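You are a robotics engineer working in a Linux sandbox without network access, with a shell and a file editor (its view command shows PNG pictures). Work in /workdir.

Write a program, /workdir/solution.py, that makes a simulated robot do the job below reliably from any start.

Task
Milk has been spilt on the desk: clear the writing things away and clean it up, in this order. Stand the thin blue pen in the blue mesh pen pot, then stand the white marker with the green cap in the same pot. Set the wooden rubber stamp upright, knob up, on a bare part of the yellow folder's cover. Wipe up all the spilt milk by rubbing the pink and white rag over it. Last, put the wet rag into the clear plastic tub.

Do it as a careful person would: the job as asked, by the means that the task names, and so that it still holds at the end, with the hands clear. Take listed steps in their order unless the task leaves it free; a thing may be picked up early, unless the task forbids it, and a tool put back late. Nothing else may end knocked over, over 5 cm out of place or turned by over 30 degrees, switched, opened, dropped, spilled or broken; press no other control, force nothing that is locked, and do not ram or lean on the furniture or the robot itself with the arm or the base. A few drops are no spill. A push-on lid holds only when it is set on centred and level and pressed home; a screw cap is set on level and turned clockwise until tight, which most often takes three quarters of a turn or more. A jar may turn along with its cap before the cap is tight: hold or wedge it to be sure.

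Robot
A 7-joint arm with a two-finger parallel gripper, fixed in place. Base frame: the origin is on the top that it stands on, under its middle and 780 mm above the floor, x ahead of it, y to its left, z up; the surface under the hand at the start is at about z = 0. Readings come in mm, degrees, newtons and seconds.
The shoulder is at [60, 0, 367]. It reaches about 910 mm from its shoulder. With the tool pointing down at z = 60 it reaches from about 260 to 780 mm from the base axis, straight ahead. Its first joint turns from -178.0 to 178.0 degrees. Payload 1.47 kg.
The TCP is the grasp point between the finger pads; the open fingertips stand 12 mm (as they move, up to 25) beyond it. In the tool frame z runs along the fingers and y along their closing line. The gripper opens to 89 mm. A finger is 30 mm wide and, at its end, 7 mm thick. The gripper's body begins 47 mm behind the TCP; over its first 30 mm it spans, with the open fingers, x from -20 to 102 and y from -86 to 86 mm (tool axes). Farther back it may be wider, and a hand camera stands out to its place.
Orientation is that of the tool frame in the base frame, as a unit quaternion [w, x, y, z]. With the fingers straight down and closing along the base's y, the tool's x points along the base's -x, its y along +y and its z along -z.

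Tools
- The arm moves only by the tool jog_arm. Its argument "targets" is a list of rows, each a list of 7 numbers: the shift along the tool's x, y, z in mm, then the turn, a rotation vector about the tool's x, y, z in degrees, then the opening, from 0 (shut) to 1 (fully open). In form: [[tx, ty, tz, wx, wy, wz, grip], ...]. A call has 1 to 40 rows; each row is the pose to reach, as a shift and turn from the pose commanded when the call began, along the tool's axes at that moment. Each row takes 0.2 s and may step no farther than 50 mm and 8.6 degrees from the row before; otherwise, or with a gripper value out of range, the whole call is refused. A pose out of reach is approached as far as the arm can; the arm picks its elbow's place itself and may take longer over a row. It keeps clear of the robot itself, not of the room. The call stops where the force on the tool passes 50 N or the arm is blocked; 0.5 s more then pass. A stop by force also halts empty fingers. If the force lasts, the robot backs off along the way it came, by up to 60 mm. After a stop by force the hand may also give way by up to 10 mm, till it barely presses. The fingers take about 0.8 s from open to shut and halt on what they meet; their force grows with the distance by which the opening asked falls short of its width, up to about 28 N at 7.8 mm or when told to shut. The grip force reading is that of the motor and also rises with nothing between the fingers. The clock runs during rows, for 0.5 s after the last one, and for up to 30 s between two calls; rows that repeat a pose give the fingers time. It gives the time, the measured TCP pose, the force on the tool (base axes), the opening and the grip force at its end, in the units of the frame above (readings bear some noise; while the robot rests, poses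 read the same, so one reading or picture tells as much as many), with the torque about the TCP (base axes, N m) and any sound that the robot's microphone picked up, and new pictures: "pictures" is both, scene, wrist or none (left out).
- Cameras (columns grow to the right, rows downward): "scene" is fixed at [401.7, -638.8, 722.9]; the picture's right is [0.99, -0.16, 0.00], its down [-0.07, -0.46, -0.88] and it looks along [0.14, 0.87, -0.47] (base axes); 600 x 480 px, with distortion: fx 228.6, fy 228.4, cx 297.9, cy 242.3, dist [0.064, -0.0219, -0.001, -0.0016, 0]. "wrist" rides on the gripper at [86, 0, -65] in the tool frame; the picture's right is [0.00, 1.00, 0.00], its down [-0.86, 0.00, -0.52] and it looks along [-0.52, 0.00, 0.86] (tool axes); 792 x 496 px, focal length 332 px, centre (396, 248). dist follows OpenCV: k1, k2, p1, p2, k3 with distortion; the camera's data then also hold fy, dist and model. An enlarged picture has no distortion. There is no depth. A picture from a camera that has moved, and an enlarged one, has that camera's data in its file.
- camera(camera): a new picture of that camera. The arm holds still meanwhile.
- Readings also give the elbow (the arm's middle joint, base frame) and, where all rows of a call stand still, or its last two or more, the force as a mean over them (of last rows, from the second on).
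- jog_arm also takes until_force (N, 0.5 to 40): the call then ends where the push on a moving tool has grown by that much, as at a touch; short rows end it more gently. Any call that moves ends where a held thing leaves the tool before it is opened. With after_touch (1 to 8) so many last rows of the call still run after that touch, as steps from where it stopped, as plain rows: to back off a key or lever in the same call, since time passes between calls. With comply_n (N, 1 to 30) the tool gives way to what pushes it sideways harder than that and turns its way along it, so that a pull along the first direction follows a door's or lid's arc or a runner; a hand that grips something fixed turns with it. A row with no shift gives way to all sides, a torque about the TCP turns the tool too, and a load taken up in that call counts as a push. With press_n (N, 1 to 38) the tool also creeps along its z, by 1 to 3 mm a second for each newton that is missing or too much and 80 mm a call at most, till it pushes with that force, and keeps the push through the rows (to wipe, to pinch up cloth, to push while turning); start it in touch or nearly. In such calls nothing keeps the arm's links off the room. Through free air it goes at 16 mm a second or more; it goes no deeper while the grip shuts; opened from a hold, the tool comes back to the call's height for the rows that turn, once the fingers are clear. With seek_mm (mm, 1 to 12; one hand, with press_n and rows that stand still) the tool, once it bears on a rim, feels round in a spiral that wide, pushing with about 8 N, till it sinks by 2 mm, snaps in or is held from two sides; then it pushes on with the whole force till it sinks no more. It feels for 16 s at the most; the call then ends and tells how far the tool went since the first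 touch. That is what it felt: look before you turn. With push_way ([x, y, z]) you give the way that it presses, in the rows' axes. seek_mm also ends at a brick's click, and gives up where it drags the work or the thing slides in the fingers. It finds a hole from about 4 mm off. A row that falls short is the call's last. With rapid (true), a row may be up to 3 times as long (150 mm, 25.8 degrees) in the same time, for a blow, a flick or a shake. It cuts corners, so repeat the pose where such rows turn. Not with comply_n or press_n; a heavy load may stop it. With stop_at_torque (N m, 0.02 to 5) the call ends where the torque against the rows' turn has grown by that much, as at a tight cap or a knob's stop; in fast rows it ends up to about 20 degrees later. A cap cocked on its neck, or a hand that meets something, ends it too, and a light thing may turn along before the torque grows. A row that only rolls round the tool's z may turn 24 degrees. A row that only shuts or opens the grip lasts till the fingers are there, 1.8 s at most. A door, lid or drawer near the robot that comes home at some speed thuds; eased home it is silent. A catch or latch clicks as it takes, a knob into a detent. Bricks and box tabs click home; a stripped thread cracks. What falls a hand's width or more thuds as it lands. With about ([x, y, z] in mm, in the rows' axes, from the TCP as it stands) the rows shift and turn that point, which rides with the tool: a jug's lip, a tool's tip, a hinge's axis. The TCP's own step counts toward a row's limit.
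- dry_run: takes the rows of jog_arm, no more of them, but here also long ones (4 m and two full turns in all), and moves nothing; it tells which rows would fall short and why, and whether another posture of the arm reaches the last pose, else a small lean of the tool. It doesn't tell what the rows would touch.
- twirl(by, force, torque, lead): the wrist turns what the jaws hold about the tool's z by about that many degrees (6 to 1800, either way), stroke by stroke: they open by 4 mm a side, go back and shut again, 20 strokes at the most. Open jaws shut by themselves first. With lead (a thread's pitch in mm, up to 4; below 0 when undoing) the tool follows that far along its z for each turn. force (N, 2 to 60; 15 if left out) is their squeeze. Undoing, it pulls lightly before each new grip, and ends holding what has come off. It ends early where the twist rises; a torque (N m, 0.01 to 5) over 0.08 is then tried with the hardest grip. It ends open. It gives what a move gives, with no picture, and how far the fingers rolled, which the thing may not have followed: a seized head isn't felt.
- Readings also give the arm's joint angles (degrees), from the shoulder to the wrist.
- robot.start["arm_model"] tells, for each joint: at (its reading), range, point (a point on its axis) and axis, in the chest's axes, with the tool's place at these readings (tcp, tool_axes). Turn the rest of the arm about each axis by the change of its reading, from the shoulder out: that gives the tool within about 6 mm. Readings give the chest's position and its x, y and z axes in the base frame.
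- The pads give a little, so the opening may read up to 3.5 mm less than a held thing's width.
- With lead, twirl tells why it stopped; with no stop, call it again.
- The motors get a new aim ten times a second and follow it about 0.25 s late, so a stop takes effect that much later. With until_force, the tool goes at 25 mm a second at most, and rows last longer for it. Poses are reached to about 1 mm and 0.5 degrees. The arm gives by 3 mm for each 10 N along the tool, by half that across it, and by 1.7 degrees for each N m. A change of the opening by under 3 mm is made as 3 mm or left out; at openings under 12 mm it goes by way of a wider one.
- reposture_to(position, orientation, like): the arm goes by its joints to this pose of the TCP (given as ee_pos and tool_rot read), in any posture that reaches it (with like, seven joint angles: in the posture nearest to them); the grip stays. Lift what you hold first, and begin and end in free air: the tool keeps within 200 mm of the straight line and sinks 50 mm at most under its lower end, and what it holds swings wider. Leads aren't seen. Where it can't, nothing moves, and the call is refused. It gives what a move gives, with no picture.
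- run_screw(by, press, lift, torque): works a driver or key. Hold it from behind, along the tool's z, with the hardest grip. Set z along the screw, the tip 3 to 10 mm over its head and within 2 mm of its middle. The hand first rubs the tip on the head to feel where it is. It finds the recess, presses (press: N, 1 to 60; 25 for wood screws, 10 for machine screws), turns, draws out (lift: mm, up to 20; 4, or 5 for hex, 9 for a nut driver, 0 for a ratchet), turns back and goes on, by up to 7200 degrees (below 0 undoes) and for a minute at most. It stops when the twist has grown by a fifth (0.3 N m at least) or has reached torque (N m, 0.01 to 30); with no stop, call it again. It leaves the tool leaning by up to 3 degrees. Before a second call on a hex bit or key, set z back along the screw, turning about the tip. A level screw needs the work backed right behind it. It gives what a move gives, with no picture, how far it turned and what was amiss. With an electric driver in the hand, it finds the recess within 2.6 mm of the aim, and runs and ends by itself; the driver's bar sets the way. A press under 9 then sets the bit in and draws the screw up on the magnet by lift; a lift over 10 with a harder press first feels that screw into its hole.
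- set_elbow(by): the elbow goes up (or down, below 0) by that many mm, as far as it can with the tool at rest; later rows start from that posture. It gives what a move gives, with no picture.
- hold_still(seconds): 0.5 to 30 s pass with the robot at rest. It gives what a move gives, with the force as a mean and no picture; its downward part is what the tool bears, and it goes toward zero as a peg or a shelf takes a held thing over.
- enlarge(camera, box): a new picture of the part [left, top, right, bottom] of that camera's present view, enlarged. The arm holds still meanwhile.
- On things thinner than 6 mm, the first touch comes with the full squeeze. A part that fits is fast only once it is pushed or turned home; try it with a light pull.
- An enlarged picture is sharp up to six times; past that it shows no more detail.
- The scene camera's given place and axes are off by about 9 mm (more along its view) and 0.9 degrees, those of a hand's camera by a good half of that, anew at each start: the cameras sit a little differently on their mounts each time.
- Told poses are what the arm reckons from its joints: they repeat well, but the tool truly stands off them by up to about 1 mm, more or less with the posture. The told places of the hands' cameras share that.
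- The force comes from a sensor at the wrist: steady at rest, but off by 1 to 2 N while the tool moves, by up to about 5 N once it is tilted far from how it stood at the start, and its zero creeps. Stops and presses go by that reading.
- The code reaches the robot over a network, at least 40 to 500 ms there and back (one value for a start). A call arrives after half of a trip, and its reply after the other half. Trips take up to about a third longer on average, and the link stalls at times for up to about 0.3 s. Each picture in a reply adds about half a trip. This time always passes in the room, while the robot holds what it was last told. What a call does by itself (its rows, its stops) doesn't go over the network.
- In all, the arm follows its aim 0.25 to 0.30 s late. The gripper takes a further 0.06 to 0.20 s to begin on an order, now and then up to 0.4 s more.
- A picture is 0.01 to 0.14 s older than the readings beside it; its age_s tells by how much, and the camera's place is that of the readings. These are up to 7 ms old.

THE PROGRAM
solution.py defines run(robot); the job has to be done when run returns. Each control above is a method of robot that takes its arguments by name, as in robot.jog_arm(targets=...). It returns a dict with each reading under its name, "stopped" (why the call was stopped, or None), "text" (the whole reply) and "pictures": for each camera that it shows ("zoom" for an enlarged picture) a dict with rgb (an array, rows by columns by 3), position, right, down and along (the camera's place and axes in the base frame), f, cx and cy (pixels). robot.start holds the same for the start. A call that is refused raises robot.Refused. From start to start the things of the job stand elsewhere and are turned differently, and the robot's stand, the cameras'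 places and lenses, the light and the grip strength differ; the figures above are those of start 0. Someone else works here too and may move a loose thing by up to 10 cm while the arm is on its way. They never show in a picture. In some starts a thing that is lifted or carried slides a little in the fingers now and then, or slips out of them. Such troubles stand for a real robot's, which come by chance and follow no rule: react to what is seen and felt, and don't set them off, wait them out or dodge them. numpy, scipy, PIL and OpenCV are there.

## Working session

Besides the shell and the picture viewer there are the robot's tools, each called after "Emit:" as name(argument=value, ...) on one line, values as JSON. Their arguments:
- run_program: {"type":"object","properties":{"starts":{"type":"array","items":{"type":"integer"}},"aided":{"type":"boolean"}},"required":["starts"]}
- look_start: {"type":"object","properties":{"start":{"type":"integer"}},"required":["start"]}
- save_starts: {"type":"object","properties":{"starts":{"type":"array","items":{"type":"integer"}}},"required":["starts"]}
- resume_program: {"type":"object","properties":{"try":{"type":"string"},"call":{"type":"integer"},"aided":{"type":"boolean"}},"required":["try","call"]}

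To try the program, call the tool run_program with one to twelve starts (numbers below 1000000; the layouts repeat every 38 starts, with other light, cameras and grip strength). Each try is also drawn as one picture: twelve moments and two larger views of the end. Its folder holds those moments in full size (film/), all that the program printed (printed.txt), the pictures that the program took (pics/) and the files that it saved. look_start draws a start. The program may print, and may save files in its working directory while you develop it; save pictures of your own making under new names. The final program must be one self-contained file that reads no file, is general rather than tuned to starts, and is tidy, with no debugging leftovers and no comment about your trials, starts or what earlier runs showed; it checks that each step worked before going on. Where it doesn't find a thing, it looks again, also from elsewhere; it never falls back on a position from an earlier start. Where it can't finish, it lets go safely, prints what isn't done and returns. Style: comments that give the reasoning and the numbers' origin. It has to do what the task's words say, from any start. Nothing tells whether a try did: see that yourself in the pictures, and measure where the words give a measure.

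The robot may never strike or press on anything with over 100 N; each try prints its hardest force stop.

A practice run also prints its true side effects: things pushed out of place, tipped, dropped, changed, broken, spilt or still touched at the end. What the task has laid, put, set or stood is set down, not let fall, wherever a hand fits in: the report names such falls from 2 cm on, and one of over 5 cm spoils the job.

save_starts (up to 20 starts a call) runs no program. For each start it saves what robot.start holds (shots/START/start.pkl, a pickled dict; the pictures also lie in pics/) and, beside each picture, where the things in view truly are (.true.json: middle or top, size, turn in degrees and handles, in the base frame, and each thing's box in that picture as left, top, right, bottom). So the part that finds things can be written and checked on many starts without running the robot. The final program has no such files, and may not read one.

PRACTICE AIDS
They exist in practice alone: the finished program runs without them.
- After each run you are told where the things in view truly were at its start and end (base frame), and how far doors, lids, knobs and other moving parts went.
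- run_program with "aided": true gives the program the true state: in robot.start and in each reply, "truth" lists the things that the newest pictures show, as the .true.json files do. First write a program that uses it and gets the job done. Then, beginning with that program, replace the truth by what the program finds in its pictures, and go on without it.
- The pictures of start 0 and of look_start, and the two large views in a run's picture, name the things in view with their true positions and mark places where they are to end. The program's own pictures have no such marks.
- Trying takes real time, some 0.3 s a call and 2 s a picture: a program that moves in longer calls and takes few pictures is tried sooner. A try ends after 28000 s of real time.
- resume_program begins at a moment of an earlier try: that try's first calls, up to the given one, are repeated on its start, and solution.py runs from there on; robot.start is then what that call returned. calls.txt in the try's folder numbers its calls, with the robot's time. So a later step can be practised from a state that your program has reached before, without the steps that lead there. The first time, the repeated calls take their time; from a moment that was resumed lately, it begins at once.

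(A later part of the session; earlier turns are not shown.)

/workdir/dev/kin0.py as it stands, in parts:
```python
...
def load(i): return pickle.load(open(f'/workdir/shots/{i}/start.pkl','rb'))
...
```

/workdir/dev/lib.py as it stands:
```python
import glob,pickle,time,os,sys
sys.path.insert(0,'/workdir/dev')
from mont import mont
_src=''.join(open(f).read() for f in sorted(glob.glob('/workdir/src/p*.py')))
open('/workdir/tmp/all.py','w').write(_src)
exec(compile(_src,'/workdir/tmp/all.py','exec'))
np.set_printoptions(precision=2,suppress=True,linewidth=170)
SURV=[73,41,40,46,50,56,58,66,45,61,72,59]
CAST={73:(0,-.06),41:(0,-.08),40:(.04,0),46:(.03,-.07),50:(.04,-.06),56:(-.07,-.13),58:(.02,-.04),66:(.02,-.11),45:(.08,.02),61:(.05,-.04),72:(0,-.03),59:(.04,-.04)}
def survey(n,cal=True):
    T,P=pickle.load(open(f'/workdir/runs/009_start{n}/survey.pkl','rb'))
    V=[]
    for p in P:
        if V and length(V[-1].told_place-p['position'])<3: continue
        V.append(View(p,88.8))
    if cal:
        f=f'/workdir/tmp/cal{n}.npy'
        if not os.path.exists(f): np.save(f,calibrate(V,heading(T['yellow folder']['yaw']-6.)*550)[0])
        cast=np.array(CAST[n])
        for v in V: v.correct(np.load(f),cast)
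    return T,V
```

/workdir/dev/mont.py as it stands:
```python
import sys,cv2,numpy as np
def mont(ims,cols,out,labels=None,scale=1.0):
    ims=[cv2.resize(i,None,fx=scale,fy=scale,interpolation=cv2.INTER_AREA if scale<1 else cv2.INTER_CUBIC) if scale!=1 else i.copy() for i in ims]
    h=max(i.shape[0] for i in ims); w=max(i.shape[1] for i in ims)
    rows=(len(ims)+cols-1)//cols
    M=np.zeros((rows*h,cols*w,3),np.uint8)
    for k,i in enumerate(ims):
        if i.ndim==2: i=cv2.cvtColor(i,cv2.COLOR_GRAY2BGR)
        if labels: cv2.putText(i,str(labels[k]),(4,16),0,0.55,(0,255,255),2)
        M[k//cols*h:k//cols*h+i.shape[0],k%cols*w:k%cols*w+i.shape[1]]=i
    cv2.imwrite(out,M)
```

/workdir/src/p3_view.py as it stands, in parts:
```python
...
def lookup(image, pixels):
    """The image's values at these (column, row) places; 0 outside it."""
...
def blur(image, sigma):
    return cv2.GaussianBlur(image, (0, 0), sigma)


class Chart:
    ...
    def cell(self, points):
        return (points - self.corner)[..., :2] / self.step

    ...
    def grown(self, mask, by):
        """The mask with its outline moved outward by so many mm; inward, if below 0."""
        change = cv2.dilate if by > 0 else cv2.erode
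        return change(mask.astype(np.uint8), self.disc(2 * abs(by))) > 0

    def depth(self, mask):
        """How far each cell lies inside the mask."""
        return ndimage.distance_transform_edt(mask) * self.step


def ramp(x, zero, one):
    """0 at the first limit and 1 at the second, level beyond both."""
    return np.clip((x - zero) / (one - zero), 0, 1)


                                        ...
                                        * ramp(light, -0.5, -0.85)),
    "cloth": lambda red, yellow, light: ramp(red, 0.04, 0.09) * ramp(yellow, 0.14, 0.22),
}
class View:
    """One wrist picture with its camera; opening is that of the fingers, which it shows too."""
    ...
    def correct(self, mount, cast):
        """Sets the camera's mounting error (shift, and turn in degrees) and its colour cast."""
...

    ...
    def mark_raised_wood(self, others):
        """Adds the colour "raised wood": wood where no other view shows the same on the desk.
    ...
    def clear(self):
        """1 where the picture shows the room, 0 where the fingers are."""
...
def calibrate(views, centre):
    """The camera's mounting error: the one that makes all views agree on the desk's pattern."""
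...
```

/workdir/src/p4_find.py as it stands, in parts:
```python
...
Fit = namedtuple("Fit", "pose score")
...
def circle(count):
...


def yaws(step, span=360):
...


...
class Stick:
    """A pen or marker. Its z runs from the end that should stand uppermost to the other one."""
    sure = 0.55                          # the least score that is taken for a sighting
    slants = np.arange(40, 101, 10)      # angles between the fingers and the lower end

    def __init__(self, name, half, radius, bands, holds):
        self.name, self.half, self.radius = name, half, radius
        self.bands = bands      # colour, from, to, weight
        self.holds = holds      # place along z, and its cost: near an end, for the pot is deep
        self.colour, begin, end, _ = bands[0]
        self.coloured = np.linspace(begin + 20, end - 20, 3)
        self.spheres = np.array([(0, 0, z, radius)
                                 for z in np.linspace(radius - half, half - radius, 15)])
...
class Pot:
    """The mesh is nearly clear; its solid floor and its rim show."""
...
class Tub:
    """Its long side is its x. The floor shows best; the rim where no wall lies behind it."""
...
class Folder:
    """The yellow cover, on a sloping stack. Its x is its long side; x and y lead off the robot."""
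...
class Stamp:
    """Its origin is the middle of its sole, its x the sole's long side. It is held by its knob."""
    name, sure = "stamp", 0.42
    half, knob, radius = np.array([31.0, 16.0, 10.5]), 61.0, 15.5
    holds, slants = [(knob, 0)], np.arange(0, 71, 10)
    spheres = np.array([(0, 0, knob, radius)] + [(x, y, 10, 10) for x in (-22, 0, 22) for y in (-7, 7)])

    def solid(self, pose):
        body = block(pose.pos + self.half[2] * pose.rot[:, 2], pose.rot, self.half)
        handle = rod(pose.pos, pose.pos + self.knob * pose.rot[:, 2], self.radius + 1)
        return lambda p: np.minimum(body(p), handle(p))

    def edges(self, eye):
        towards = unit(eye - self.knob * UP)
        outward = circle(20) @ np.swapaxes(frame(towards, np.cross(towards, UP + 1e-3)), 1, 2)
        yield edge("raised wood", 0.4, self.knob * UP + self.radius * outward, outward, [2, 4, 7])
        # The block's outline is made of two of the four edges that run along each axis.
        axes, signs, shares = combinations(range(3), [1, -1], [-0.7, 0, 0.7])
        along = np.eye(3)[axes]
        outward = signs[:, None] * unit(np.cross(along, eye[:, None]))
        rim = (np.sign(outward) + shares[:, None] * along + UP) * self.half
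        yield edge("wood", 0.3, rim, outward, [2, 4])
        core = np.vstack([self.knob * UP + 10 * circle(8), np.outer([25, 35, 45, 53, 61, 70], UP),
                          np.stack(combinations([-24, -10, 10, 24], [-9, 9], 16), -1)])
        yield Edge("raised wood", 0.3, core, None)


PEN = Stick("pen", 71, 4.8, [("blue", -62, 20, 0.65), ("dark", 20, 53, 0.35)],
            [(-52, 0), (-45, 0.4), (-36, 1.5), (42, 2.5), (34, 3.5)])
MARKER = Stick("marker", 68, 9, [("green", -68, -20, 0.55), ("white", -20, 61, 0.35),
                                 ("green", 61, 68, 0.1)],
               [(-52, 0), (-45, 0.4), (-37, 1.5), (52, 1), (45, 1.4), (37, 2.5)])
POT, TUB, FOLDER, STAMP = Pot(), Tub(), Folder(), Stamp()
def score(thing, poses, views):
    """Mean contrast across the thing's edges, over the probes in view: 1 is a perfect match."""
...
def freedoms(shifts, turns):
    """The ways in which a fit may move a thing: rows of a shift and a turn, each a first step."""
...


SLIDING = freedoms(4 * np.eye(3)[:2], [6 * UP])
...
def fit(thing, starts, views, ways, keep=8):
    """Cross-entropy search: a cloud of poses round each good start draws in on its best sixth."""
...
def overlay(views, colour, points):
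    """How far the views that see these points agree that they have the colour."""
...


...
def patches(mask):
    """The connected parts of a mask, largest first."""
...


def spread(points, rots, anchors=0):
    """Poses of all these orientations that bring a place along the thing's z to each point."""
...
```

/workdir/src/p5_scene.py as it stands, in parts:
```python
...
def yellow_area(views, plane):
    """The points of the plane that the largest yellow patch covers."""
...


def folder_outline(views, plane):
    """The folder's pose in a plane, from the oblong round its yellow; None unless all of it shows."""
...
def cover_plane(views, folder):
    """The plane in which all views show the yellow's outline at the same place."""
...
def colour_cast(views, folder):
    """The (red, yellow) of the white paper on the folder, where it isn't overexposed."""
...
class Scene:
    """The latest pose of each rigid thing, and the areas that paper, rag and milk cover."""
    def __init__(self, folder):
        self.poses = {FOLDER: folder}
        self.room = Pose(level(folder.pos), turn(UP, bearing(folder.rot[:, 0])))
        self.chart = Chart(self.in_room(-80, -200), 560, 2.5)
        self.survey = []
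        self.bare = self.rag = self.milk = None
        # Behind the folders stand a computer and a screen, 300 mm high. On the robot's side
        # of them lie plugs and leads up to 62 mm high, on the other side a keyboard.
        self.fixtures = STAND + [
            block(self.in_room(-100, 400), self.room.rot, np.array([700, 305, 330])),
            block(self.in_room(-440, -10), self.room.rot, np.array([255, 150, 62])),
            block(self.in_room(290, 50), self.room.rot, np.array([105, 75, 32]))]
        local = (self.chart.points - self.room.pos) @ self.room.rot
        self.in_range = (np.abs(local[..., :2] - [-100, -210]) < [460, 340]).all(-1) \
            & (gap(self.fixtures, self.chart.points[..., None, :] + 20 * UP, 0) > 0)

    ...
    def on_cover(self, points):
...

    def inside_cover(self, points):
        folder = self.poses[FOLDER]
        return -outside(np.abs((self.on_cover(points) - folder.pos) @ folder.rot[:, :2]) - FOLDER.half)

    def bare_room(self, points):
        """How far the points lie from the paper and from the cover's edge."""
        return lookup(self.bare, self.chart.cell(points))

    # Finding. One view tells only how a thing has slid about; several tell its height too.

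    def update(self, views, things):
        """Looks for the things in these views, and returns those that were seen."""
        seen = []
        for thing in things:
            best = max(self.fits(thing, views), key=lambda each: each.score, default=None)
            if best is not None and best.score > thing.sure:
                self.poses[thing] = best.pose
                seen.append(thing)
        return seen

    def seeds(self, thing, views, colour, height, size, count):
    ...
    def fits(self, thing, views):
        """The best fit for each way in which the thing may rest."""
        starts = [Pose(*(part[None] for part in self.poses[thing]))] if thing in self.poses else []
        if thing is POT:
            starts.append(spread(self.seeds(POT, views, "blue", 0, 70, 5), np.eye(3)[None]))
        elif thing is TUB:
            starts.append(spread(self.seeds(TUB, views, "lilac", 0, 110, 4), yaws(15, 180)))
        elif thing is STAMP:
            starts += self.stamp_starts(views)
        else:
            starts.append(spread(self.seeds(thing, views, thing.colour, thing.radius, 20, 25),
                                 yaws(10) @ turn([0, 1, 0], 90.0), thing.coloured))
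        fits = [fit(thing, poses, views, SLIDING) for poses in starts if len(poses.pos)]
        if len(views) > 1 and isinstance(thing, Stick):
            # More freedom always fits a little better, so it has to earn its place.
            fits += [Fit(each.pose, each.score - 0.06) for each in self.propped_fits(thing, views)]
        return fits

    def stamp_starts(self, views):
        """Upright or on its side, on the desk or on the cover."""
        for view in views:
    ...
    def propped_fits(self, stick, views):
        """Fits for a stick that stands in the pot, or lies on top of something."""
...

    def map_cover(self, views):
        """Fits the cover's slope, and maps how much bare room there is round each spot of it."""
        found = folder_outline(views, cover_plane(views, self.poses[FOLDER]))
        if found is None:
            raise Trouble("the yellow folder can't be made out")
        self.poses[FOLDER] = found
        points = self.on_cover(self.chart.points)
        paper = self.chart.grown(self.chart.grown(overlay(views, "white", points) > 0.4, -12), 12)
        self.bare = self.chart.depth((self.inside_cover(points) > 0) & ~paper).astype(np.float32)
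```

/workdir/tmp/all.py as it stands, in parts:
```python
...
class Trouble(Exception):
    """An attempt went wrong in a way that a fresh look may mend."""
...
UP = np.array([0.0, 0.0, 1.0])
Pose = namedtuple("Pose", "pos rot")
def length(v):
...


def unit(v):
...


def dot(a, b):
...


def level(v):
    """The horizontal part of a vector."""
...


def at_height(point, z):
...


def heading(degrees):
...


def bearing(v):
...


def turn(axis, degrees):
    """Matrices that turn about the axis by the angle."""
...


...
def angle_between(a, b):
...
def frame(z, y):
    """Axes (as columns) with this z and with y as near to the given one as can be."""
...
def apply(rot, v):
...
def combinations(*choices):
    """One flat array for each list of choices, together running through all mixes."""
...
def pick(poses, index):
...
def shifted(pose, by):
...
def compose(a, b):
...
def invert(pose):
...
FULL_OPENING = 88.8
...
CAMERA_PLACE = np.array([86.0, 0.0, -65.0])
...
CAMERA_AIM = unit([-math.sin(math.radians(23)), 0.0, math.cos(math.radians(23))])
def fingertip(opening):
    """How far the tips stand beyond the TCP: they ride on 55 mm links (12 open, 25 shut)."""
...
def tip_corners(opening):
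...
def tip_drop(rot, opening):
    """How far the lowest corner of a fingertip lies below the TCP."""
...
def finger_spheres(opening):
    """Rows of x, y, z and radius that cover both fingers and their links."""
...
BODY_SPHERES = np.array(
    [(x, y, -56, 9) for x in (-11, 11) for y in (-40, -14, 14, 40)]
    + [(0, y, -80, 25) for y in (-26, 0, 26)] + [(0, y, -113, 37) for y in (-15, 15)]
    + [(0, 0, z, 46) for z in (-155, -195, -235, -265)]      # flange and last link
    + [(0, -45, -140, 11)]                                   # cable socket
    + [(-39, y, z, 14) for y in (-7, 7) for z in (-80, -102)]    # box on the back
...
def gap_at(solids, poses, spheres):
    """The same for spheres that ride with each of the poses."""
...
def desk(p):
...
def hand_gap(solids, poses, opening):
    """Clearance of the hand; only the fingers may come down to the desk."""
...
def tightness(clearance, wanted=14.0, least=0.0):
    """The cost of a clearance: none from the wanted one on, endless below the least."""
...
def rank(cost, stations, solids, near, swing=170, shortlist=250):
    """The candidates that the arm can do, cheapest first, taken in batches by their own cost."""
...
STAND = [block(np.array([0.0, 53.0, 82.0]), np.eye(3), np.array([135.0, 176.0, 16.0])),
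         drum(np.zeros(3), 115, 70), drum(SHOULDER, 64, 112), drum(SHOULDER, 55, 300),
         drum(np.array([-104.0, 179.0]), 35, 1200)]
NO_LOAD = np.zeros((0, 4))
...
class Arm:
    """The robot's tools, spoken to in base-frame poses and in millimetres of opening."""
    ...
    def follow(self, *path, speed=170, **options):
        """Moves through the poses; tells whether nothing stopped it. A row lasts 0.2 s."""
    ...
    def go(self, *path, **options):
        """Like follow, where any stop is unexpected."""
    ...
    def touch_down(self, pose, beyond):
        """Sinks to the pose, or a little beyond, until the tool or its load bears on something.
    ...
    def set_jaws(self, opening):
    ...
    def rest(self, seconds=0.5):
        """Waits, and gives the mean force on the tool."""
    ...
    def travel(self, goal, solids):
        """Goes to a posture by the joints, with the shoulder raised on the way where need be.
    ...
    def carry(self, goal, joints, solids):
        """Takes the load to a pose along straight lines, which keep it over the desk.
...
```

```bash
cd /workdir && python3 - <<'E'
s=open('src/p5_scene.py').read()
a=s.index('    def map_cover(')
s=s[:a]+'''    def map_cover(self, views):
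        """Fits the cover's slope, and maps how much bare room there is round each spot of it."""
        found = folder_outline(views, cover_plane(views, self.poses[FOLDER]))
        if found is None:
            raise Trouble("the yellow folder can't be made out")
        self.poses[FOLDER] = found
        yellow = overlay(views, "yellow", self.on_cover(self.chart.points)) > 0.5
        self.bare = self.chart.depth(self.chart.closed(yellow, 5)).astype(np.float32)

    def map_milk(self, views):
        """The spill: a smooth white patch with desk cloth all round it."""
        chart = self.chart
        white = overlay(views, "white", chart.points) > 0.5
        self.cloth = (overlay(views, "cloth", chart.points) > 0.5) & self.in_range
        smooth = overlay(views, "smooth", chart.points) > 0.5
        # Opening by 14 mm removes the marker's barrel and the flat parts of the rag.
        for core in patches(chart.opened(white & smooth, 14)):
            patch = chart.grown(core, 25) & white
            around = chart.grown(patch, 18) & ~chart.grown(patch, 6)
            if (self.cloth & (self.inside_cover(chart.points) < 0))[around].mean() > 0.6:
                self.milk = patch
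                return

    def map_rag(self, views):
        """The rag: the pink and white patch with the most pink. Tells whether it was seen."""
        chart = self.chart
        points = chart.points + 10 * UP      # about the height of its folds
        pink = (overlay(views, "pink", points) > 0.4) & self.in_range
        white = (overlay(views, "white", points) > 0.4) & chart.grown(pink, 45)
        if self.milk is not None:
            white &= ~chart.grown(self.milk, 4)
        whole = chart.opened(chart.closed(pink | white, 7), 8)
        rag = max(patches(whole), key=lambda patch: pink[patch].sum(), default=whole)
        self.rag = rag if pink[rag].sum() * chart.step ** 2 > 300 else None
        return self.rag is not None
'''
s=s.replace("self.bare = self.rag = self.milk = None","self.bare = self.cloth = self.rag = self.milk = None")
s=s.replace('''    def update(self, views, things):
        """Looks for the things in these views, and returns those that were seen."""
        seen = []
        for thing in things:
            best = max(self.fits(thing, views), key=lambda each: each.score, default=None)
            if best is not None and best.score > thing.sure:
                self.poses[thing] = best.pose
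                seen.append(thing)
        return seen
''','''    def search(self, thing, views):
        """The best fit of the thing in these views; it is noted if it is good enough."""
        best = max(self.fits(thing, views), key=lambda each: each.score, default=Fit(None, 0.0))
        if best.score > thing.sure:
            self.poses[thing] = best.pose
        return best
''')
s=s.replace('''        fits = [fit(thing, poses, views, SLIDING) for poses in starts if len(poses.pos)]
        if len(views) > 1 and isinstance(thing, Stick):
            # More freedom always fits a little better, so it has to earn its place.
            fits += [Fit(each.pose, each.score - 0.06) for each in self.propped_fits(thing, views)]
        return fits
''','''        fits = [fit(thing, poses, views, SLIDING) for poses in starts if len(poses.pos)]
        # An unusual way of resting has to earn its place by a clearly better score.
        if thing is STAMP:
            return [Fit(pose, value - 0.1 * (pose.rot[2, 2] < 0.5)) for pose, value in fits]
        if len(views) > 1 and isinstance(thing, Stick):
            fits += [Fit(pose, value - 0.06) for pose, value in self.propped_fits(thing, views)]
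        return fits
''')
s=s.replace('''    # Finding. One view''','''    def ground(self, thing):
        """The height of what a thing lies on, or may lie on: the desk, the tub's floor or the stack."""
        pose = self.poses[thing]
        lowest = (compose(pose, Pose(thing.spheres[:, :3], np.eye(3))).pos[:, 2] - thing.spheres[:, 3])
        return max(lowest.min(), 0.0)

    def in_pot(self, stick):
        """Whether the stick's foot is on the pot's floor and its head stands out of the mouth."""
        (foot, head), pot = stick.ends(self.poses[stick]), self.poses[POT].pos
        if foot[2] > 25 or head[2] < POT.height:
            return False
        at_rim = foot + (head - foot) * (POT.height - foot[2]) / (head[2] - foot[2])
        return max(length(level(foot - pot)), length(level(at_rim - pot))) < POT.radius + 4

    def on_bare_cover(self, stamp):
        """Whether the stamp stands upright with all its sole on the yellow."""
        pose = self.poses[stamp]
        corners = pose.pos + np.stack(combinations([-1, 1], [-1, 1], 0), -1) * stamp.half @ pose.rot.T
        return pose.rot[2, 2] > 0.95 and (self.bare_room(corners) > 0).all()

    # Finding. One view''')
open('src/p5_scene.py','w').write(s)
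s=open('src/p3_view.py').read()
s=s.replace('''    def depth(self, mask):''','''    def opened(self, mask, radius):
        return self.grown(self.grown(mask, -radius), radius)

    def closed(self, mask, radius):
        return self.grown(self.grown(mask, radius), -radius)

    def depth(self, mask):''')
s=s.replace('''    "cloth": lambda''','''    "smooth": lambda red, yellow, light: ramp(blur(np.abs(light - blur(light, 3)), 3), 0.045, 0.02),
    "cloth": lambda''')
open('src/p3_view.py','w').write(s)
E
cat > src/p6_plan.py <<'E'


# ----------------------------------------------------------------------------------
# Candidate poses. Each function gives tool poses with their costs; the arm's reach is
# weighed afterwards. Called again after a fresh look, it lists them in the same order.
# ----------------------------------------------------------------------------------

Candidates = namedtuple("Candidates", "poses cost")
Plan = namedtuple("Plan", "cost index pose joints")
HOVER = 55.0      # the last look before a grip is taken from this far above it


def plans(candidates, rise, solids, near, swing=170):
    """The candidates that the arm can come straight down to from `rise` above, best first."""
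    stations = [shifted(candidates.poses, rise * UP), candidates.poses]
    return [Plan(cost, index, pick(candidates.poses, index), joints)
            for cost, index, joints in rank(candidates.cost, stations, solids, near, swing)]


def with_clearance(poses, cost, solids, opening, wanted=14.0):
    """Adds the cost of the hand's clearance, for the poses that aren't ruled out already."""
    cost, open_ = cost.astype(float), np.isfinite(cost)
    cost[open_] += tightness(hand_gap(solids, pick(poses, open_), opening), wanted)
    return Candidates(poses, cost)


def leaning(azimuth, tilt):
    """Directions that lean from straight down toward the azimuth."""
    tilt = np.radians(tilt)[:, None]
    return np.sin(tilt) * heading(azimuth) - np.cos(tilt) * UP


def viewpoints(eyes, target, tops):
    """Tool poses that put the camera at the eyes, on the target, with the picture's top as given."""
    aim = unit(target - eyes)
    rot = frame(aim, np.cross(aim, tops)) @ frame(CAMERA_AIM, np.array([0, 1.0, 0])).T
    return Pose(eyes - rot @ CAMERA_PLACE, rot)


def grips(scene, thing, opening):
    """Grips across a thing's axis, with the fingers slanting toward the end that is to go down."""
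    pose, ground = scene.poses[thing], scene.ground(thing)
    axis = pose.rot[:, 2]
    hold, slant, roll, flip = combinations(range(len(thing.holds)), thing.slants,
                                           np.arange(0.0, 360, 5), [1, -1])
    place, cost = np.array(thing.holds, float)[hold].T
    point, down = pose.pos + np.outer(place, axis), -np.outer(np.sign(place), axis)
    across = turn(axis, roll) @ unit(np.cross(UP, axis) + [0, 1e-3, 0])
    inward = np.cross(across, down)
    angle = np.radians(slant)[:, None]
    rot = frame(np.cos(angle) * down + np.sin(angle) * inward, flip[:, None] * across)

    # A thin thing is taken with the pads' lower corners, a thick one with their middles.
    shut = 2 * thing.radius
    on_pad = np.outer(-np.clip(rot[:, 2, 0] / 0.4, -1, 1), [max(15 - thing.radius, 0), 0, 0]) \\
        + [0, 0, fingertip(shut) - min(12, 1.6 * thing.radius)]
    pos = point - apply(rot, on_pad)
    sunk = ground - pos[:, 2] + np.maximum(tip_drop(rot, opening), tip_drop(rot, shut))
    pos -= inward * (np.maximum(sunk, 0) / np.maximum(-inward[:, 2], 0.2))[:, None]
    # How far the pads reach past the axis: with too little, the thing is squeezed out.
    corners = pos[:, None] + tip_corners(shut) @ rot.mT
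    bite = dot(corners - point[:, None], inward[:, None]).max((1, 2))

    cost = cost + ((slant - thing.best_slant) / 25) ** 2 + tightness(bite, 4.6, 1.2)
    cost[(rot[:, 2, 2] > -0.3) | (np.abs(across[:, 2]) > 0.45)] = np.inf
    beneath = [FOLDER] if ground > 6 else []
    return with_clearance(Pose(pos, rot), cost, scene.solids(thing, *beneath), opening)


def put_downs(scene, thing, grip, goals, cost, rise, opening):
    """Tool poses that lower a held thing straight down to the goals without touching anything."""
    solids = scene.solids(thing, FOLDER)
    clearance = np.min([gap_at(solids, shifted(goals, share * rise * UP), thing.spheres)
                        for share in (0, 0.2, 0.4, 0.6, 0.8)], 0)
    poses = compose(goals, invert(grip))
    cost = np.where(poses.rot[:, 2, 2] < 0.1, cost + tightness(clearance, 16, -3), np.inf)
    return with_clearance(poses, cost, scene.solids(thing), opening)


def into_pot(scene, stick, grip, opening):
    """The stick's free end goes to the pot's floor; it leans a little toward where it may rest."""
    feet = scene.poses[POT].pos + np.vstack([[0, 0, 0], 11 * circle(6), 20 * circle(12)])
    upward = np.vstack([UP, -leaning(*combinations(np.arange(0.0, 360, 45), [9.0, 18.0]))])
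    foot, lean, spin = combinations(range(len(feet)), range(len(upward)), np.arange(0.0, 360, 20))
    upward = upward[lean]
    free_end = math.copysign(1, grip.rot[:, 2] @ (grip.pos - [0, 0, fingertip(0)]))
    goals = Pose(feet[foot] + POT.floor * UP + stick.half * upward,
                 frame(-free_end * upward, heading(spin)))
    # Bolt upright it might fall any way; and its head should not end up over the spill.
    to_milk = unit(scene.chart.points[scene.milk].mean(0) - scene.poses[POT].pos)
    cost = 0.6 * (lean == 0) + 3 * np.maximum(upward @ to_milk, -0.1)
    return put_downs(scene, stick, grip, goals, cost, stick.rise, opening)


def onto_cover(scene, stamp, grip, opening):
    """The stamp stands square on the sloping cover, well within the bare part at any turn."""
    spots = scene.on_cover(scene.chart.points[::5, ::5].reshape(-1, 3))
    margin = scene.bare_room(spots) - length(stamp.half[:2])
    goals = spread(spots[margin > 8], scene.poses[FOLDER].rot @ yaws(20))
    cost = np.repeat(tightness(margin[margin > 8], 36), 18)
    return put_downs(scene, stamp, grip, goals, cost, stamp.rise, opening)


def upright_hands(toward, tilts):
    """Orientations with a level closing line, leaning any way; and a cost for leaning much."""
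    azimuth, tilt, flip = combinations(toward + np.arange(0.0, 360, 20), tilts, [1, -1])
    return frame(leaning(azimuth, tilt), flip[:, None] * heading(azimuth + 90)), (tilt / 35) ** 2


def at_tips(points, rots):
    """Tool poses whose shut fingertips are at the points, the lowest corner at their height."""
    pos = points - fingertip(0) * level(rots[..., 2])
    return Pose(pos + tip_drop(rots, 0.0)[..., None] * UP, np.broadcast_to(rots, pos.shape + (3,)))


def pinches(scene, opening):
    """Pinches near the rag's middle, so that it hangs short. The tips stay 2 mm off the desk."""
    middle = scene.chart.points[scene.rag].mean(0)
    spots = middle + np.vstack([[0, 0, 0], 15 * circle(6), 30 * circle(8)])
    rots, tilting = upright_hands(bearing(middle), [5.0, 20.0, 30.0, 40.0, 50.0])
    spot, rot = combinations(range(len(spots)), range(len(rots)))
    depth = lookup(scene.chart.depth(scene.rag).astype(np.float32), scene.chart.cell(spots))
    cost = (length(spots - middle)[spot] / 18) ** 2 + tightness(depth, 25, 8)[spot] + tilting[rot]
    return with_clearance(at_tips(spots[spot] + 2 * UP, rots[rot]), cost, scene.solids(), opening)


def into_tub(scene, opening):
    """The tips end 30 mm over the tub's floor, on the folded rag, which is widest along their x."""
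    tub = scene.poses[TUB]
    rots, cost = upright_hands(bearing(tub.rot[:, 0]), [1.0, 12.0, 24.0, 36.0])
    cost = cost + 8 * (rots[:, :, 1] @ tub.rot[:, 0]) ** 2
    return with_clearance(at_tips(tub.pos + 30 * UP, rots), cost, scene.solids(), opening, 8)
E
sed -i 's/\\\\$/\\/' src/p6_plan.py
python3 - <<'E'
s=open('/workdir/src/p4_find.py').read()
s=s.replace('''    slants = np.arange(40, 101, 10)      # angles between the fingers and the lower end
''','''    slants, best_slant = np.arange(40, 101, 10), 58      # between the fingers and its lower end
    rise = 118.0                         # it comes down from 20 mm over the pot's rim
''')
s=s.replace('''    holds, slants = [(knob, 0)], np.arange(0, 71, 10)
''','''    holds, slants, best_slant, rise = [(knob, 0)], np.arange(0, 71, 10), 30, 40.0
''')
open('/workdir/src/p4_find.py','w').write(s)
E
cat > src/p7_job.py <<'E'


# ----------------------------------------------------------------------------------
# The job
# ----------------------------------------------------------------------------------

RIGID = (POT, TUB, PEN, MARKER, STAMP)      # the pot first: the sticks are also sought in it

# Eye, target and the picture's top for a survey, from the robot's base along the folder's
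# sides. Together they show each part of the desk from three sides or more.
SURVEY = [((560, 130, 560), (600, 170, 0), 20), ((690, 70, 430), (760, 70, 0), 0),
          ((585, -170, 400), (600, -60, 0), 90), ((540, 60, 400), (510, 10, 0), 0),
          ((480, -130, 400), (330, -35, 0), 0), ((460, 60, 390), (250, -5, 0), 0)]


class Job:
    def __init__(self, robot):
        self.robot, self.arm = robot, Arm(robot)
        self.mount, self.cast = np.zeros(6), np.zeros(2)
        self.calibrated = False
        self.scene = None
        self.stale = True       # whether the desk has to be surveyed before going on
        self.held = None        # the thing in the fingers, and its pose in tool axes
        self.grip = None
        self.taken_at = None    # the tool's pose when it took that thing
        self.wiped = False

    # Looking

    def solids(self):
        if self.scene is None:      # until the desk is known, stay above the screen's height
            return STAND + [lambda p: p[..., 2] - 310]
        return self.scene.solids()

    def snap(self):
        view = View(self.robot.camera(camera="wrist")["pictures"]["wrist"], self.arm.width)
        view.correct(self.mount, self.cast)
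        return view

    def look(self, poses, cost):
        """A list with the view from the best of these poses; empty if none can be reached."""
        solids = self.solids()
        spheres = np.vstack([finger_spheres(self.arm.width), BODY_SPHERES, self.arm.load])
        cost = cost + tightness(gap_at(solids + [desk], poses, spheres), 40, 15)
        for option in rank(cost, [poses], solids, self.arm.joints)[:3]:
            if self.arm.travel(option.joints, solids):
                return [self.snap()]
        return []

    def look_from(self, eye, target, top):
        """Looks from about there; the eye may give way outward or upward, the picture may turn."""
        out, up, roll = combinations([0, 50], [0, 50], [0, -15, 15, -30, 30, -60, 60])
        eyes = eye + np.outer(out, unit(level(eye))) + np.outer(up, UP)
        return self.look(viewpoints(eyes, target, heading(top + roll)),
                         (out + up) / 30 + (roll / 17) ** 2)

    def look_at(self, target, count=2, distance=290):
        """Steep, close views of a point, from places at least 120 mm apart."""
        azimuth, tilt, top = combinations(np.arange(0.0, 360, 45), [12.0, 24.0, 36.0],
                                          np.arange(0.0, 360, 30))
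        eyes = target - distance * leaning(azimuth, tilt)
        poses, cost, views = viewpoints(eyes, target, heading(top)), (tilt / 16) ** 2, []
        for _ in range(count):
            views += self.look(poses, cost)
            for view in views[-1:]:
                cost = np.where(length(eyes - view.place) < 120, np.inf, cost)
        return views

    def find_folder(self):
        """Looks ahead, then to either side, from high up, until the whole folder has been seen."""
        plane = Pose(25 * UP, np.eye(3))      # the cover's mean height
        for azimuth in (0.0, 50.0, -50.0):
            views = self.look_from(480 * heading(azimuth) + 620 * UP, 540 * heading(azimuth), azimuth)
            yellow = yellow_area(views, plane) if views else []
            if len(yellow) > 200 and folder_outline(views, plane) is None:
                toward = bearing(yellow.mean(0))
                views += self.look_from(470 * heading(toward - 15) + 600 * UP,
                                        600 * heading(toward), toward)
            folder = folder_outline(views, plane) if views else None
            if folder is not None:
                return folder
        raise Trouble("the yellow folder is nowhere to be seen")

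    def survey(self):
        """Looks the whole desk over and finds everything on it anew."""
        self.scene = scene = self.scene or Scene(self.find_folder())
        axes, views = scene.room.rot, []
        for eye, target, top in SURVEY:
            views += self.look_from(axes @ eye, axes @ target, bearing(axes[:, 0]) + top)
        if len(views) < 3:
            raise Trouble("the desk can't be looked over")
        if not self.calibrated:
            self.mount, agreeing = calibrate(views, axes @ [520, 0, 0])
            self.cast, self.calibrated = colour_cast(views, scene.poses[FOLDER]), agreeing > 100
            for view in views:
                view.correct(self.mount, self.cast)
        scene.survey = views
        if STAMP not in scene.poses or scene.inside_cover(scene.poses[STAMP].pos) < 0:
            scene.map_cover(views)
        if scene.milk is None:
            scene.map_milk(views)
        if scene.milk is None:
            raise Trouble("no spilt milk is to be seen")
        if self.held is not RAG:
            scene.map_rag(views)
        for thing in RIGID:
            if thing is not self.held:
                self.locate(thing)
        self.stale = False

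    def locate(self, thing):
        """Seeks a thing in the survey; where its best fit is weak, looks there closely as well."""
        scene = self.scene
        for _ in range(2):
            best = scene.search(thing, scene.survey)
            if best.score > thing.sure + 0.12 or best.pose is None:
                return
            closer = self.look_at(at_height(best.pose.pos, 30))
            scene.survey += closer
            scene.poses[thing] = best.pose
            if closer and scene.search(thing, closer).score > thing.sure:
                return
            del scene.poses[thing]

    def glance(self, wanted):
        """One picture from here, which shows whatever has been moved near the hand."""
        view = self.snap()
        seen = [thing for thing in RIGID if thing in self.scene.poses
                and self.scene.search(thing, [view]).score > thing.sure]
        return view, wanted in seen

    # Taking and putting down pen, marker and stamp

    def choose_grip(self, thing, destination):
        """The grip that is best for both taking the thing and putting it down; and its opening."""
        scene, choices = self.scene, []
        for margin, cost in ((22, 0.0), (13, 1.5)):
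            opening = 2 * thing.radius + margin
            options = plans(grips(scene, thing, opening), HOVER, self.solids(), self.arm.joints)
            for plan in options[:3]:
                grip = compose(invert(plan.pose), scene.poses[thing])
                ends = plans(destination(scene, thing, grip, opening), thing.rise, self.solids(),
                             plan.joints, 90)
                if ends:
                    choices.append((cost + plan.cost + 0.5 * ends[0].cost, plan, opening))
            if choices and min(choice[0] for choice in choices) < 5:
                break
        if not choices:
            raise Trouble(f"the {thing.name} can't be reached")
        return min(choices, key=lambda choice: choice[0])[1:]

    def take(self, thing, destination):
        arm, scene = self.arm, self.scene
        for _ in range(4):
            plan, opening = self.choose_grip(thing, destination)
            arm.set_jaws(opening)
            if not arm.travel(plan.joints, self.solids()):
                raise Trouble(f"there is no way to the {thing.name}")
            if not self.glance(thing)[1]:
                del scene.poses[thing]
                raise Trouble(f"the {thing.name} is no longer where it was")
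            pose = self.still_good(plan, grips(scene, thing, opening))
            if pose is not None:
                break
        else:
            raise Trouble(f"the {thing.name} isn't seen to lie still")
        arm.go(shifted(pose, HOVER * UP))
        lies_low = pose.pos[2] - tip_drop(pose.rot, opening) < scene.ground(thing) + 1.5
        if arm.touch_down(pose, 3 if lies_low else 0) > 5:
            raise Trouble(f"the fingers met something over the {thing.name}")
        arm.set_jaws(0)
        self.taken_at = arm.pose
        self.hold(thing, compose(invert(arm.pose), scene.poses.pop(thing)))
        self.check_held()
        arm.go(shifted(arm.pose, HOVER * UP), speed=90)
        self.check_held()
        self.measure_grip(self.snap())

    def still_good(self, plan, candidates):
        """The plan's pose as a fresh look has it; None if that is blocked now or far off."""
        if plan.index >= len(candidates.cost):
            return None
        pose = pick(candidates.poses, plan.index)
        same = length(pose.pos - plan.pose.pos) < 20 and np.trace(pose.rot.T @ plan.pose.rot) > 2.93
        return pose if same and candidates.cost[plan.index] < plan.cost + 3 else None

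    def hold(self, thing, grip):
        """Notes what is held. Shutting has drawn its axis into the plane between the pads."""
        axis = grip.rot[:, 2] * [1, 0, 1]
        self.held, self.grip = thing, Pose(grip.pos * [1, 0, 1], frame(axis, grip.rot[:, 1]))
        self.arm.load = np.column_stack([self.grip.pos + thing.spheres[:, :3] @ self.grip.rot.T,
                                         thing.spheres[:, 3]])

    def check_held(self):
        if not self.still_holds():
            raise Trouble(f"the {self.held.name} isn't in the fingers")

    def still_holds(self):
        """The pads give up to 3.5 mm, and a clip or a slanting hold adds a few."""
        return self.held.radius < self.arm.width < 2 * self.held.radius + 8

    def measure_grip(self, view):
        """Sees how the held thing has swung about the closing line, or slid, between the pads."""
        thing, tool = self.held, self.arm.pose
        if thing is STAMP:
            view.mark_raised_wood(self.scene.survey)
        swing, along = combinations(np.arange(-60.0, 61, 3), np.arange(-24.0, 25, 3))
        pads, turns = fingertip(0) * UP - 8 * UP, turn([0, 1, 0], swing)
        starts = Pose(pads + apply(turns, self.grip.pos + np.outer(along, self.grip.rot[:, 2]) - pads),
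                      turns @ self.grip.rot)
        found = fit(thing, compose(tool, starts), [view],
                    freedoms(2 * tool.rot.T[[0, 2]], [2 * tool.rot[:, 1]]))
        expected = compose(tool, Pose(self.grip.pos[None], self.grip.rot[None]))
        if found.score > max(thing.sure, score(thing, expected, [view])[0] + 0.1):
            self.hold(thing, compose(invert(tool), found.pose))

    def put(self, destination, target):
        arm, scene, thing = self.arm, self.scene, self.held
        opening = 2 * thing.radius + 20

        def candidates():
            return destination(scene, thing, self.grip, opening)

        for _ in range(4):
            options = plans(candidates(), thing.rise, self.solids(), arm.joints, 90)
            if not options:
                raise Trouble(f"there is no way to put the {thing.name} down")
            plan = options[0]
            if not arm.carry(shifted(plan.pose, thing.rise * UP), plan.joints, self.solids()):
                raise Trouble(f"there is no way to the {target.name}")
            self.check_held()
            view, seen = self.glance(target)
            if target is not FOLDER and not seen:
                raise Trouble(f"the {target.name} is no longer where it was")
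            self.measure_grip(view)
            pose = self.still_good(plan, candidates())
            if pose is not None:
                break
        else:
            raise Trouble(f"the {thing.name} doesn't come to rest over the {target.name}")
        arm.go(shifted(pose, thing.rise * UP))
        if arm.touch_down(pose, 12) > 12:
            raise Trouble(f"the {thing.name} met something on its way down")
        self.check_held()
        expected = compose(arm.pose, self.grip)
        self.let_go(opening)
        scene.poses[thing] = expected
        arm.go(shifted(arm.pose, 70 * UP), speed=70)

    def let_go(self, opening):
        self.arm.set_jaws(opening)
        self.held, self.arm.load = None, NO_LOAD

    def place(self, thing, destination, target, arrived):
        """Takes a thing to its place, unless it is there already, and looks whether it stays."""
        scene = self.scene
        for each in (thing, target):
            if each not in scene.poses and each is not self.held:
                raise Trouble(f"the {each.name} is nowhere to be seen")
        if self.held is None:
            if arrived(thing):
                return
            self.take(thing, destination)
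        self.put(destination, target)
        self.arm.set_jaws(FULL_OPENING)
        views = self.look_at(at_height(scene.poses[thing].pos, 60))
        seen = [each for each in RIGID if views and scene.search(each, views).score > each.sure]
        if thing not in seen:
            del scene.poses[thing]
        if thing not in seen or not arrived(thing):
            raise Trouble(f"the {thing.name} didn't end up where it belongs")

    def stand_pen(self):
        self.place(PEN, into_pot, POT, self.scene.in_pot)

    def stand_marker(self):
        self.place(MARKER, into_pot, POT, self.scene.in_pot)

    def set_stamp(self):
        self.place(STAMP, onto_cover, FOLDER, self.scene.on_bare_cover)
E
cat > src/p9_run.py <<'E'

    # Mending what went wrong

    def recover(self):
        """Gets the hand up and clear, with whatever it truly holds, ready for a fresh survey."""
        arm = self.arm
        self.stale = True
        if self.held is not None and not self.still_holds():
            self.let_go(max(arm.width + 15, 25))
        rise = 200 - arm.pose.pos[2]
        if rise > 0:
            arm.follow(shifted(arm.pose, rise * UP), speed=90)
        if self.held is None:
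            arm.set_jaws(FULL_OPENING)

    def persist(self, step, attempts=6):
        """Tries a step until it has been seen to work; tells whether it did."""
        for _ in range(attempts):
            try:
                if self.stale:
                    self.survey()
                step()
                return True
            except (Trouble, self.robot.Refused) as trouble:
                print(f"Trying again: {trouble}")
                self.recover()
        return False

    def give_up(self):
        """Sets a held thing back down where it was taken from, and lifts the hand clear."""
        arm = self.arm
        if self.held is None:
            return
        above = shifted(self.taken_at, 160 * UP)
        try:
            for option in rank(np.zeros(1), [pick(above, None)], self.solids(), arm.joints)[:1]:
                if arm.carry(above, option.joints, self.solids()):
                    arm.touch_down(self.taken_at, 3)
                    self.let_go(arm.width + 25)
        except (Trouble, self.robot.Refused) as trouble:
            print(f"While setting the {self.held.name} down: {trouble}")
        self.recover()


def run(robot):
    job = Job(robot)
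    steps = [("stand the pen in the pot", job.stand_pen),
             ("stand the marker in the pot", job.stand_marker),
             ("set the stamp on the folder", job.set_stamp)]
    for number, (_, step) in enumerate(steps):
        if not job.persist(step):
            job.give_up()
            print("Not done: " + "; ".join(words for words, _ in steps[number:]))
            return
    print("The job is done.")
E
cat >> src/p4_find.py <<'E'
E
sed -i 's/^POT, TUB, FOLDER, STAMP = Pot(), Tub(), Folder(), Stamp()/POT, TUB, FOLDER, STAMP, RAG = Pot(), Tub(), Folder(), Stamp(), Rag()/' src/p4_find.py
python3 - <<'E'
s=open('/workdir/src/p4_find.py').read()
s=s.replace('''PEN = Stick("pen"''','''class Rag:
    """A pinched fold holds the fingers 3.6 mm apart; the rest hangs up to 150 mm below their tips."""
    name, radius, hang = "rag", 1.0, 150.0


PEN = Stick("pen"''')
open('/workdir/src/p4_find.py','w').write(s)
E
cat > dev/t_plan.py <<'E'
# plan grips and put-downs on all 38 layouts from the truth
import sys; sys.path.insert(0,'dev')
from lib import *
import json
def layout(i):
    T={}
    for f in glob.glob(f'shots/{i}/**/*.true.json',recursive=True):
        d=json.load(open(f))
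        for t in (d if isinstance(d,list) else d.get('things',d)): T[t['name']]=t
    return T
def scene_of(T):
    f=T['yellow folder']; F=Pose(np.array(f['centre'])+[1,3,2.],turn(UP,f['yaw'])@turn([1,0,0],6.)); S=Scene(F)
    lie=lambda t,o:Pose(np.array(t['centre'],float),turn(UP,t['yaw']+o)@turn([0,1,0],90.))
    up=lambda t,o:Pose(level(t['centre']),turn(UP,t['yaw']+o))
    S.poses.update({PEN:lie(T['pen'],0),MARKER:lie(T['marker pen'],180),POT:up(T['pen pot'],0),TUB:up(T['clear tub'],90),STAMP:up(T['rubber stamp'],0)})
    loc=(S.chart.points-S.room.pos)@S.room.rot
    S.bare=S.chart.depth((np.abs(loc[...,:2]-[103,0])<[72,122]).all(-1)).astype(np.float32)
    D=turn(UP,f['yaw']-6); S.milk=length(S.chart.points-level(f['centre'])-D@[217,-325,0])<62
    S.rag=(np.abs((S.chart.points-level(f['centre'])-D@[264,-151,0])@D)[...,:2]<72).all(-1)
    S.cloth=S.in_range&(((S.chart.points-level(f['centre']))@D)[...,1]>-483)&(((S.chart.points-level(f['centre']))@D)[...,0]<345)
    return S
class FakeRobot:
    start={'joint angles':[0,-10,0,90,0,60,0],'gripper_width':88.8}
if __name__=='__main__':
  for i in map(int,sys.argv[1:]) if len(sys.argv)>1 else range(38):
    T=layout(i)
    try: S=scene_of(T)
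    except KeyError as e: print(i,'missing',e); continue
    J=Job(FakeRobot); J.scene=S; line=f'{i:2d} '; t0=time.time()
    for th,dest in ((PEN,into_pot),(MARKER,into_pot),(STAMP,onto_cover)):
        try: p,o=J.choose_grip(th,dest)
        except Trouble as e: line+=f'{th.name} FAIL | '; continue
        grip=compose(invert(p.pose),S.poses.pop(th)); e=plans(dest(S,th,grip,2*th.radius+20),th.rise,S.solids(),p.joints,90)[0]
        S.poses[th]=compose(e.pose,grip); R=p.pose.rot
        line+=f"{th.name[:3]} c{p.cost:.1f}+{e.cost:.1f} o{o:.0f} t{angle_between(R[:,2],-UP):.0f} s{np.degrees(np.arcsin(abs(R[2,1]))):.0f} {'U' if R[2,0]>0 else 'D'} dq{np.abs(e.joints-p.joints).max():.0f} | "
    r=plans(pinches(S,70),HOVER,S.solids(),J.arm.joints); t=plans(into_tub(S,40),190,S.solids(),J.arm.joints)
    line+=f"rag c{r[0].cost:.1f} t{angle_between(r[0].pose.rot[:,2],-UP):.0f} " if r else 'rag FAIL '
    line+=f"tub c{t[0].cost:.1f} " if t else 'tub FAIL '
    print(line,f'{time.time()-t0:.0f}s',flush=True)
E
ls shots/0 shots/0/pics; head -c 300 shots/0/pics/*scene.true.json; python3 dev/t_plan.py 0 1 2
```

```text
shots/0:
pics
start.pkl

shots/0/pics:
000_scene.json
000_scene.png
000_scene.true.json
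000_wrist.json
000_wrist.png
000_wrist.true.json
{"time_s": 0.0, "things": [{"name": "pen", "centre": [765.0, -99.0, 5.0], "size": [142.0, 12.0, 10.0], "yaw": -153.0, "tilt": 0, "foot_top_z": [0.0, 10.0], "box": [362, 332, 387, 353]}, {"name": "pen pot", "centre": [550.0, -91.0, 49.0], "size": [80.0, 80.0, 98.0], "yaw": -139.0, "tilt": 0, "foot_to 0 pen c2.9+1.6 o32 t30 s0 U dq80 | mar c0.2+6.6 o40 t30 s5 D dq94 | sta c0.1+0.5 o53 t30 s0 D dq64 | rag c1.9 t30 tub c0.2  8s
 1 pen c0.8+0.4 o32 t20 s0 U dq72 | mar c0.4+6.5 o40 t21 s5 D dq75 | sta c0.2+0.7 o53 t30 s0 D dq75 | rag c0.6 t20 tub c0.2  9s
 2 pen c0.7+0.8 o32 t30 s0 U dq60 | mar c0.2+7.7 o40 t31 s10 D dq154 | sta c1.5+0.8 o53 t30 s0 D dq79 | rag c0.6 t20 tub c0.7  9s
```

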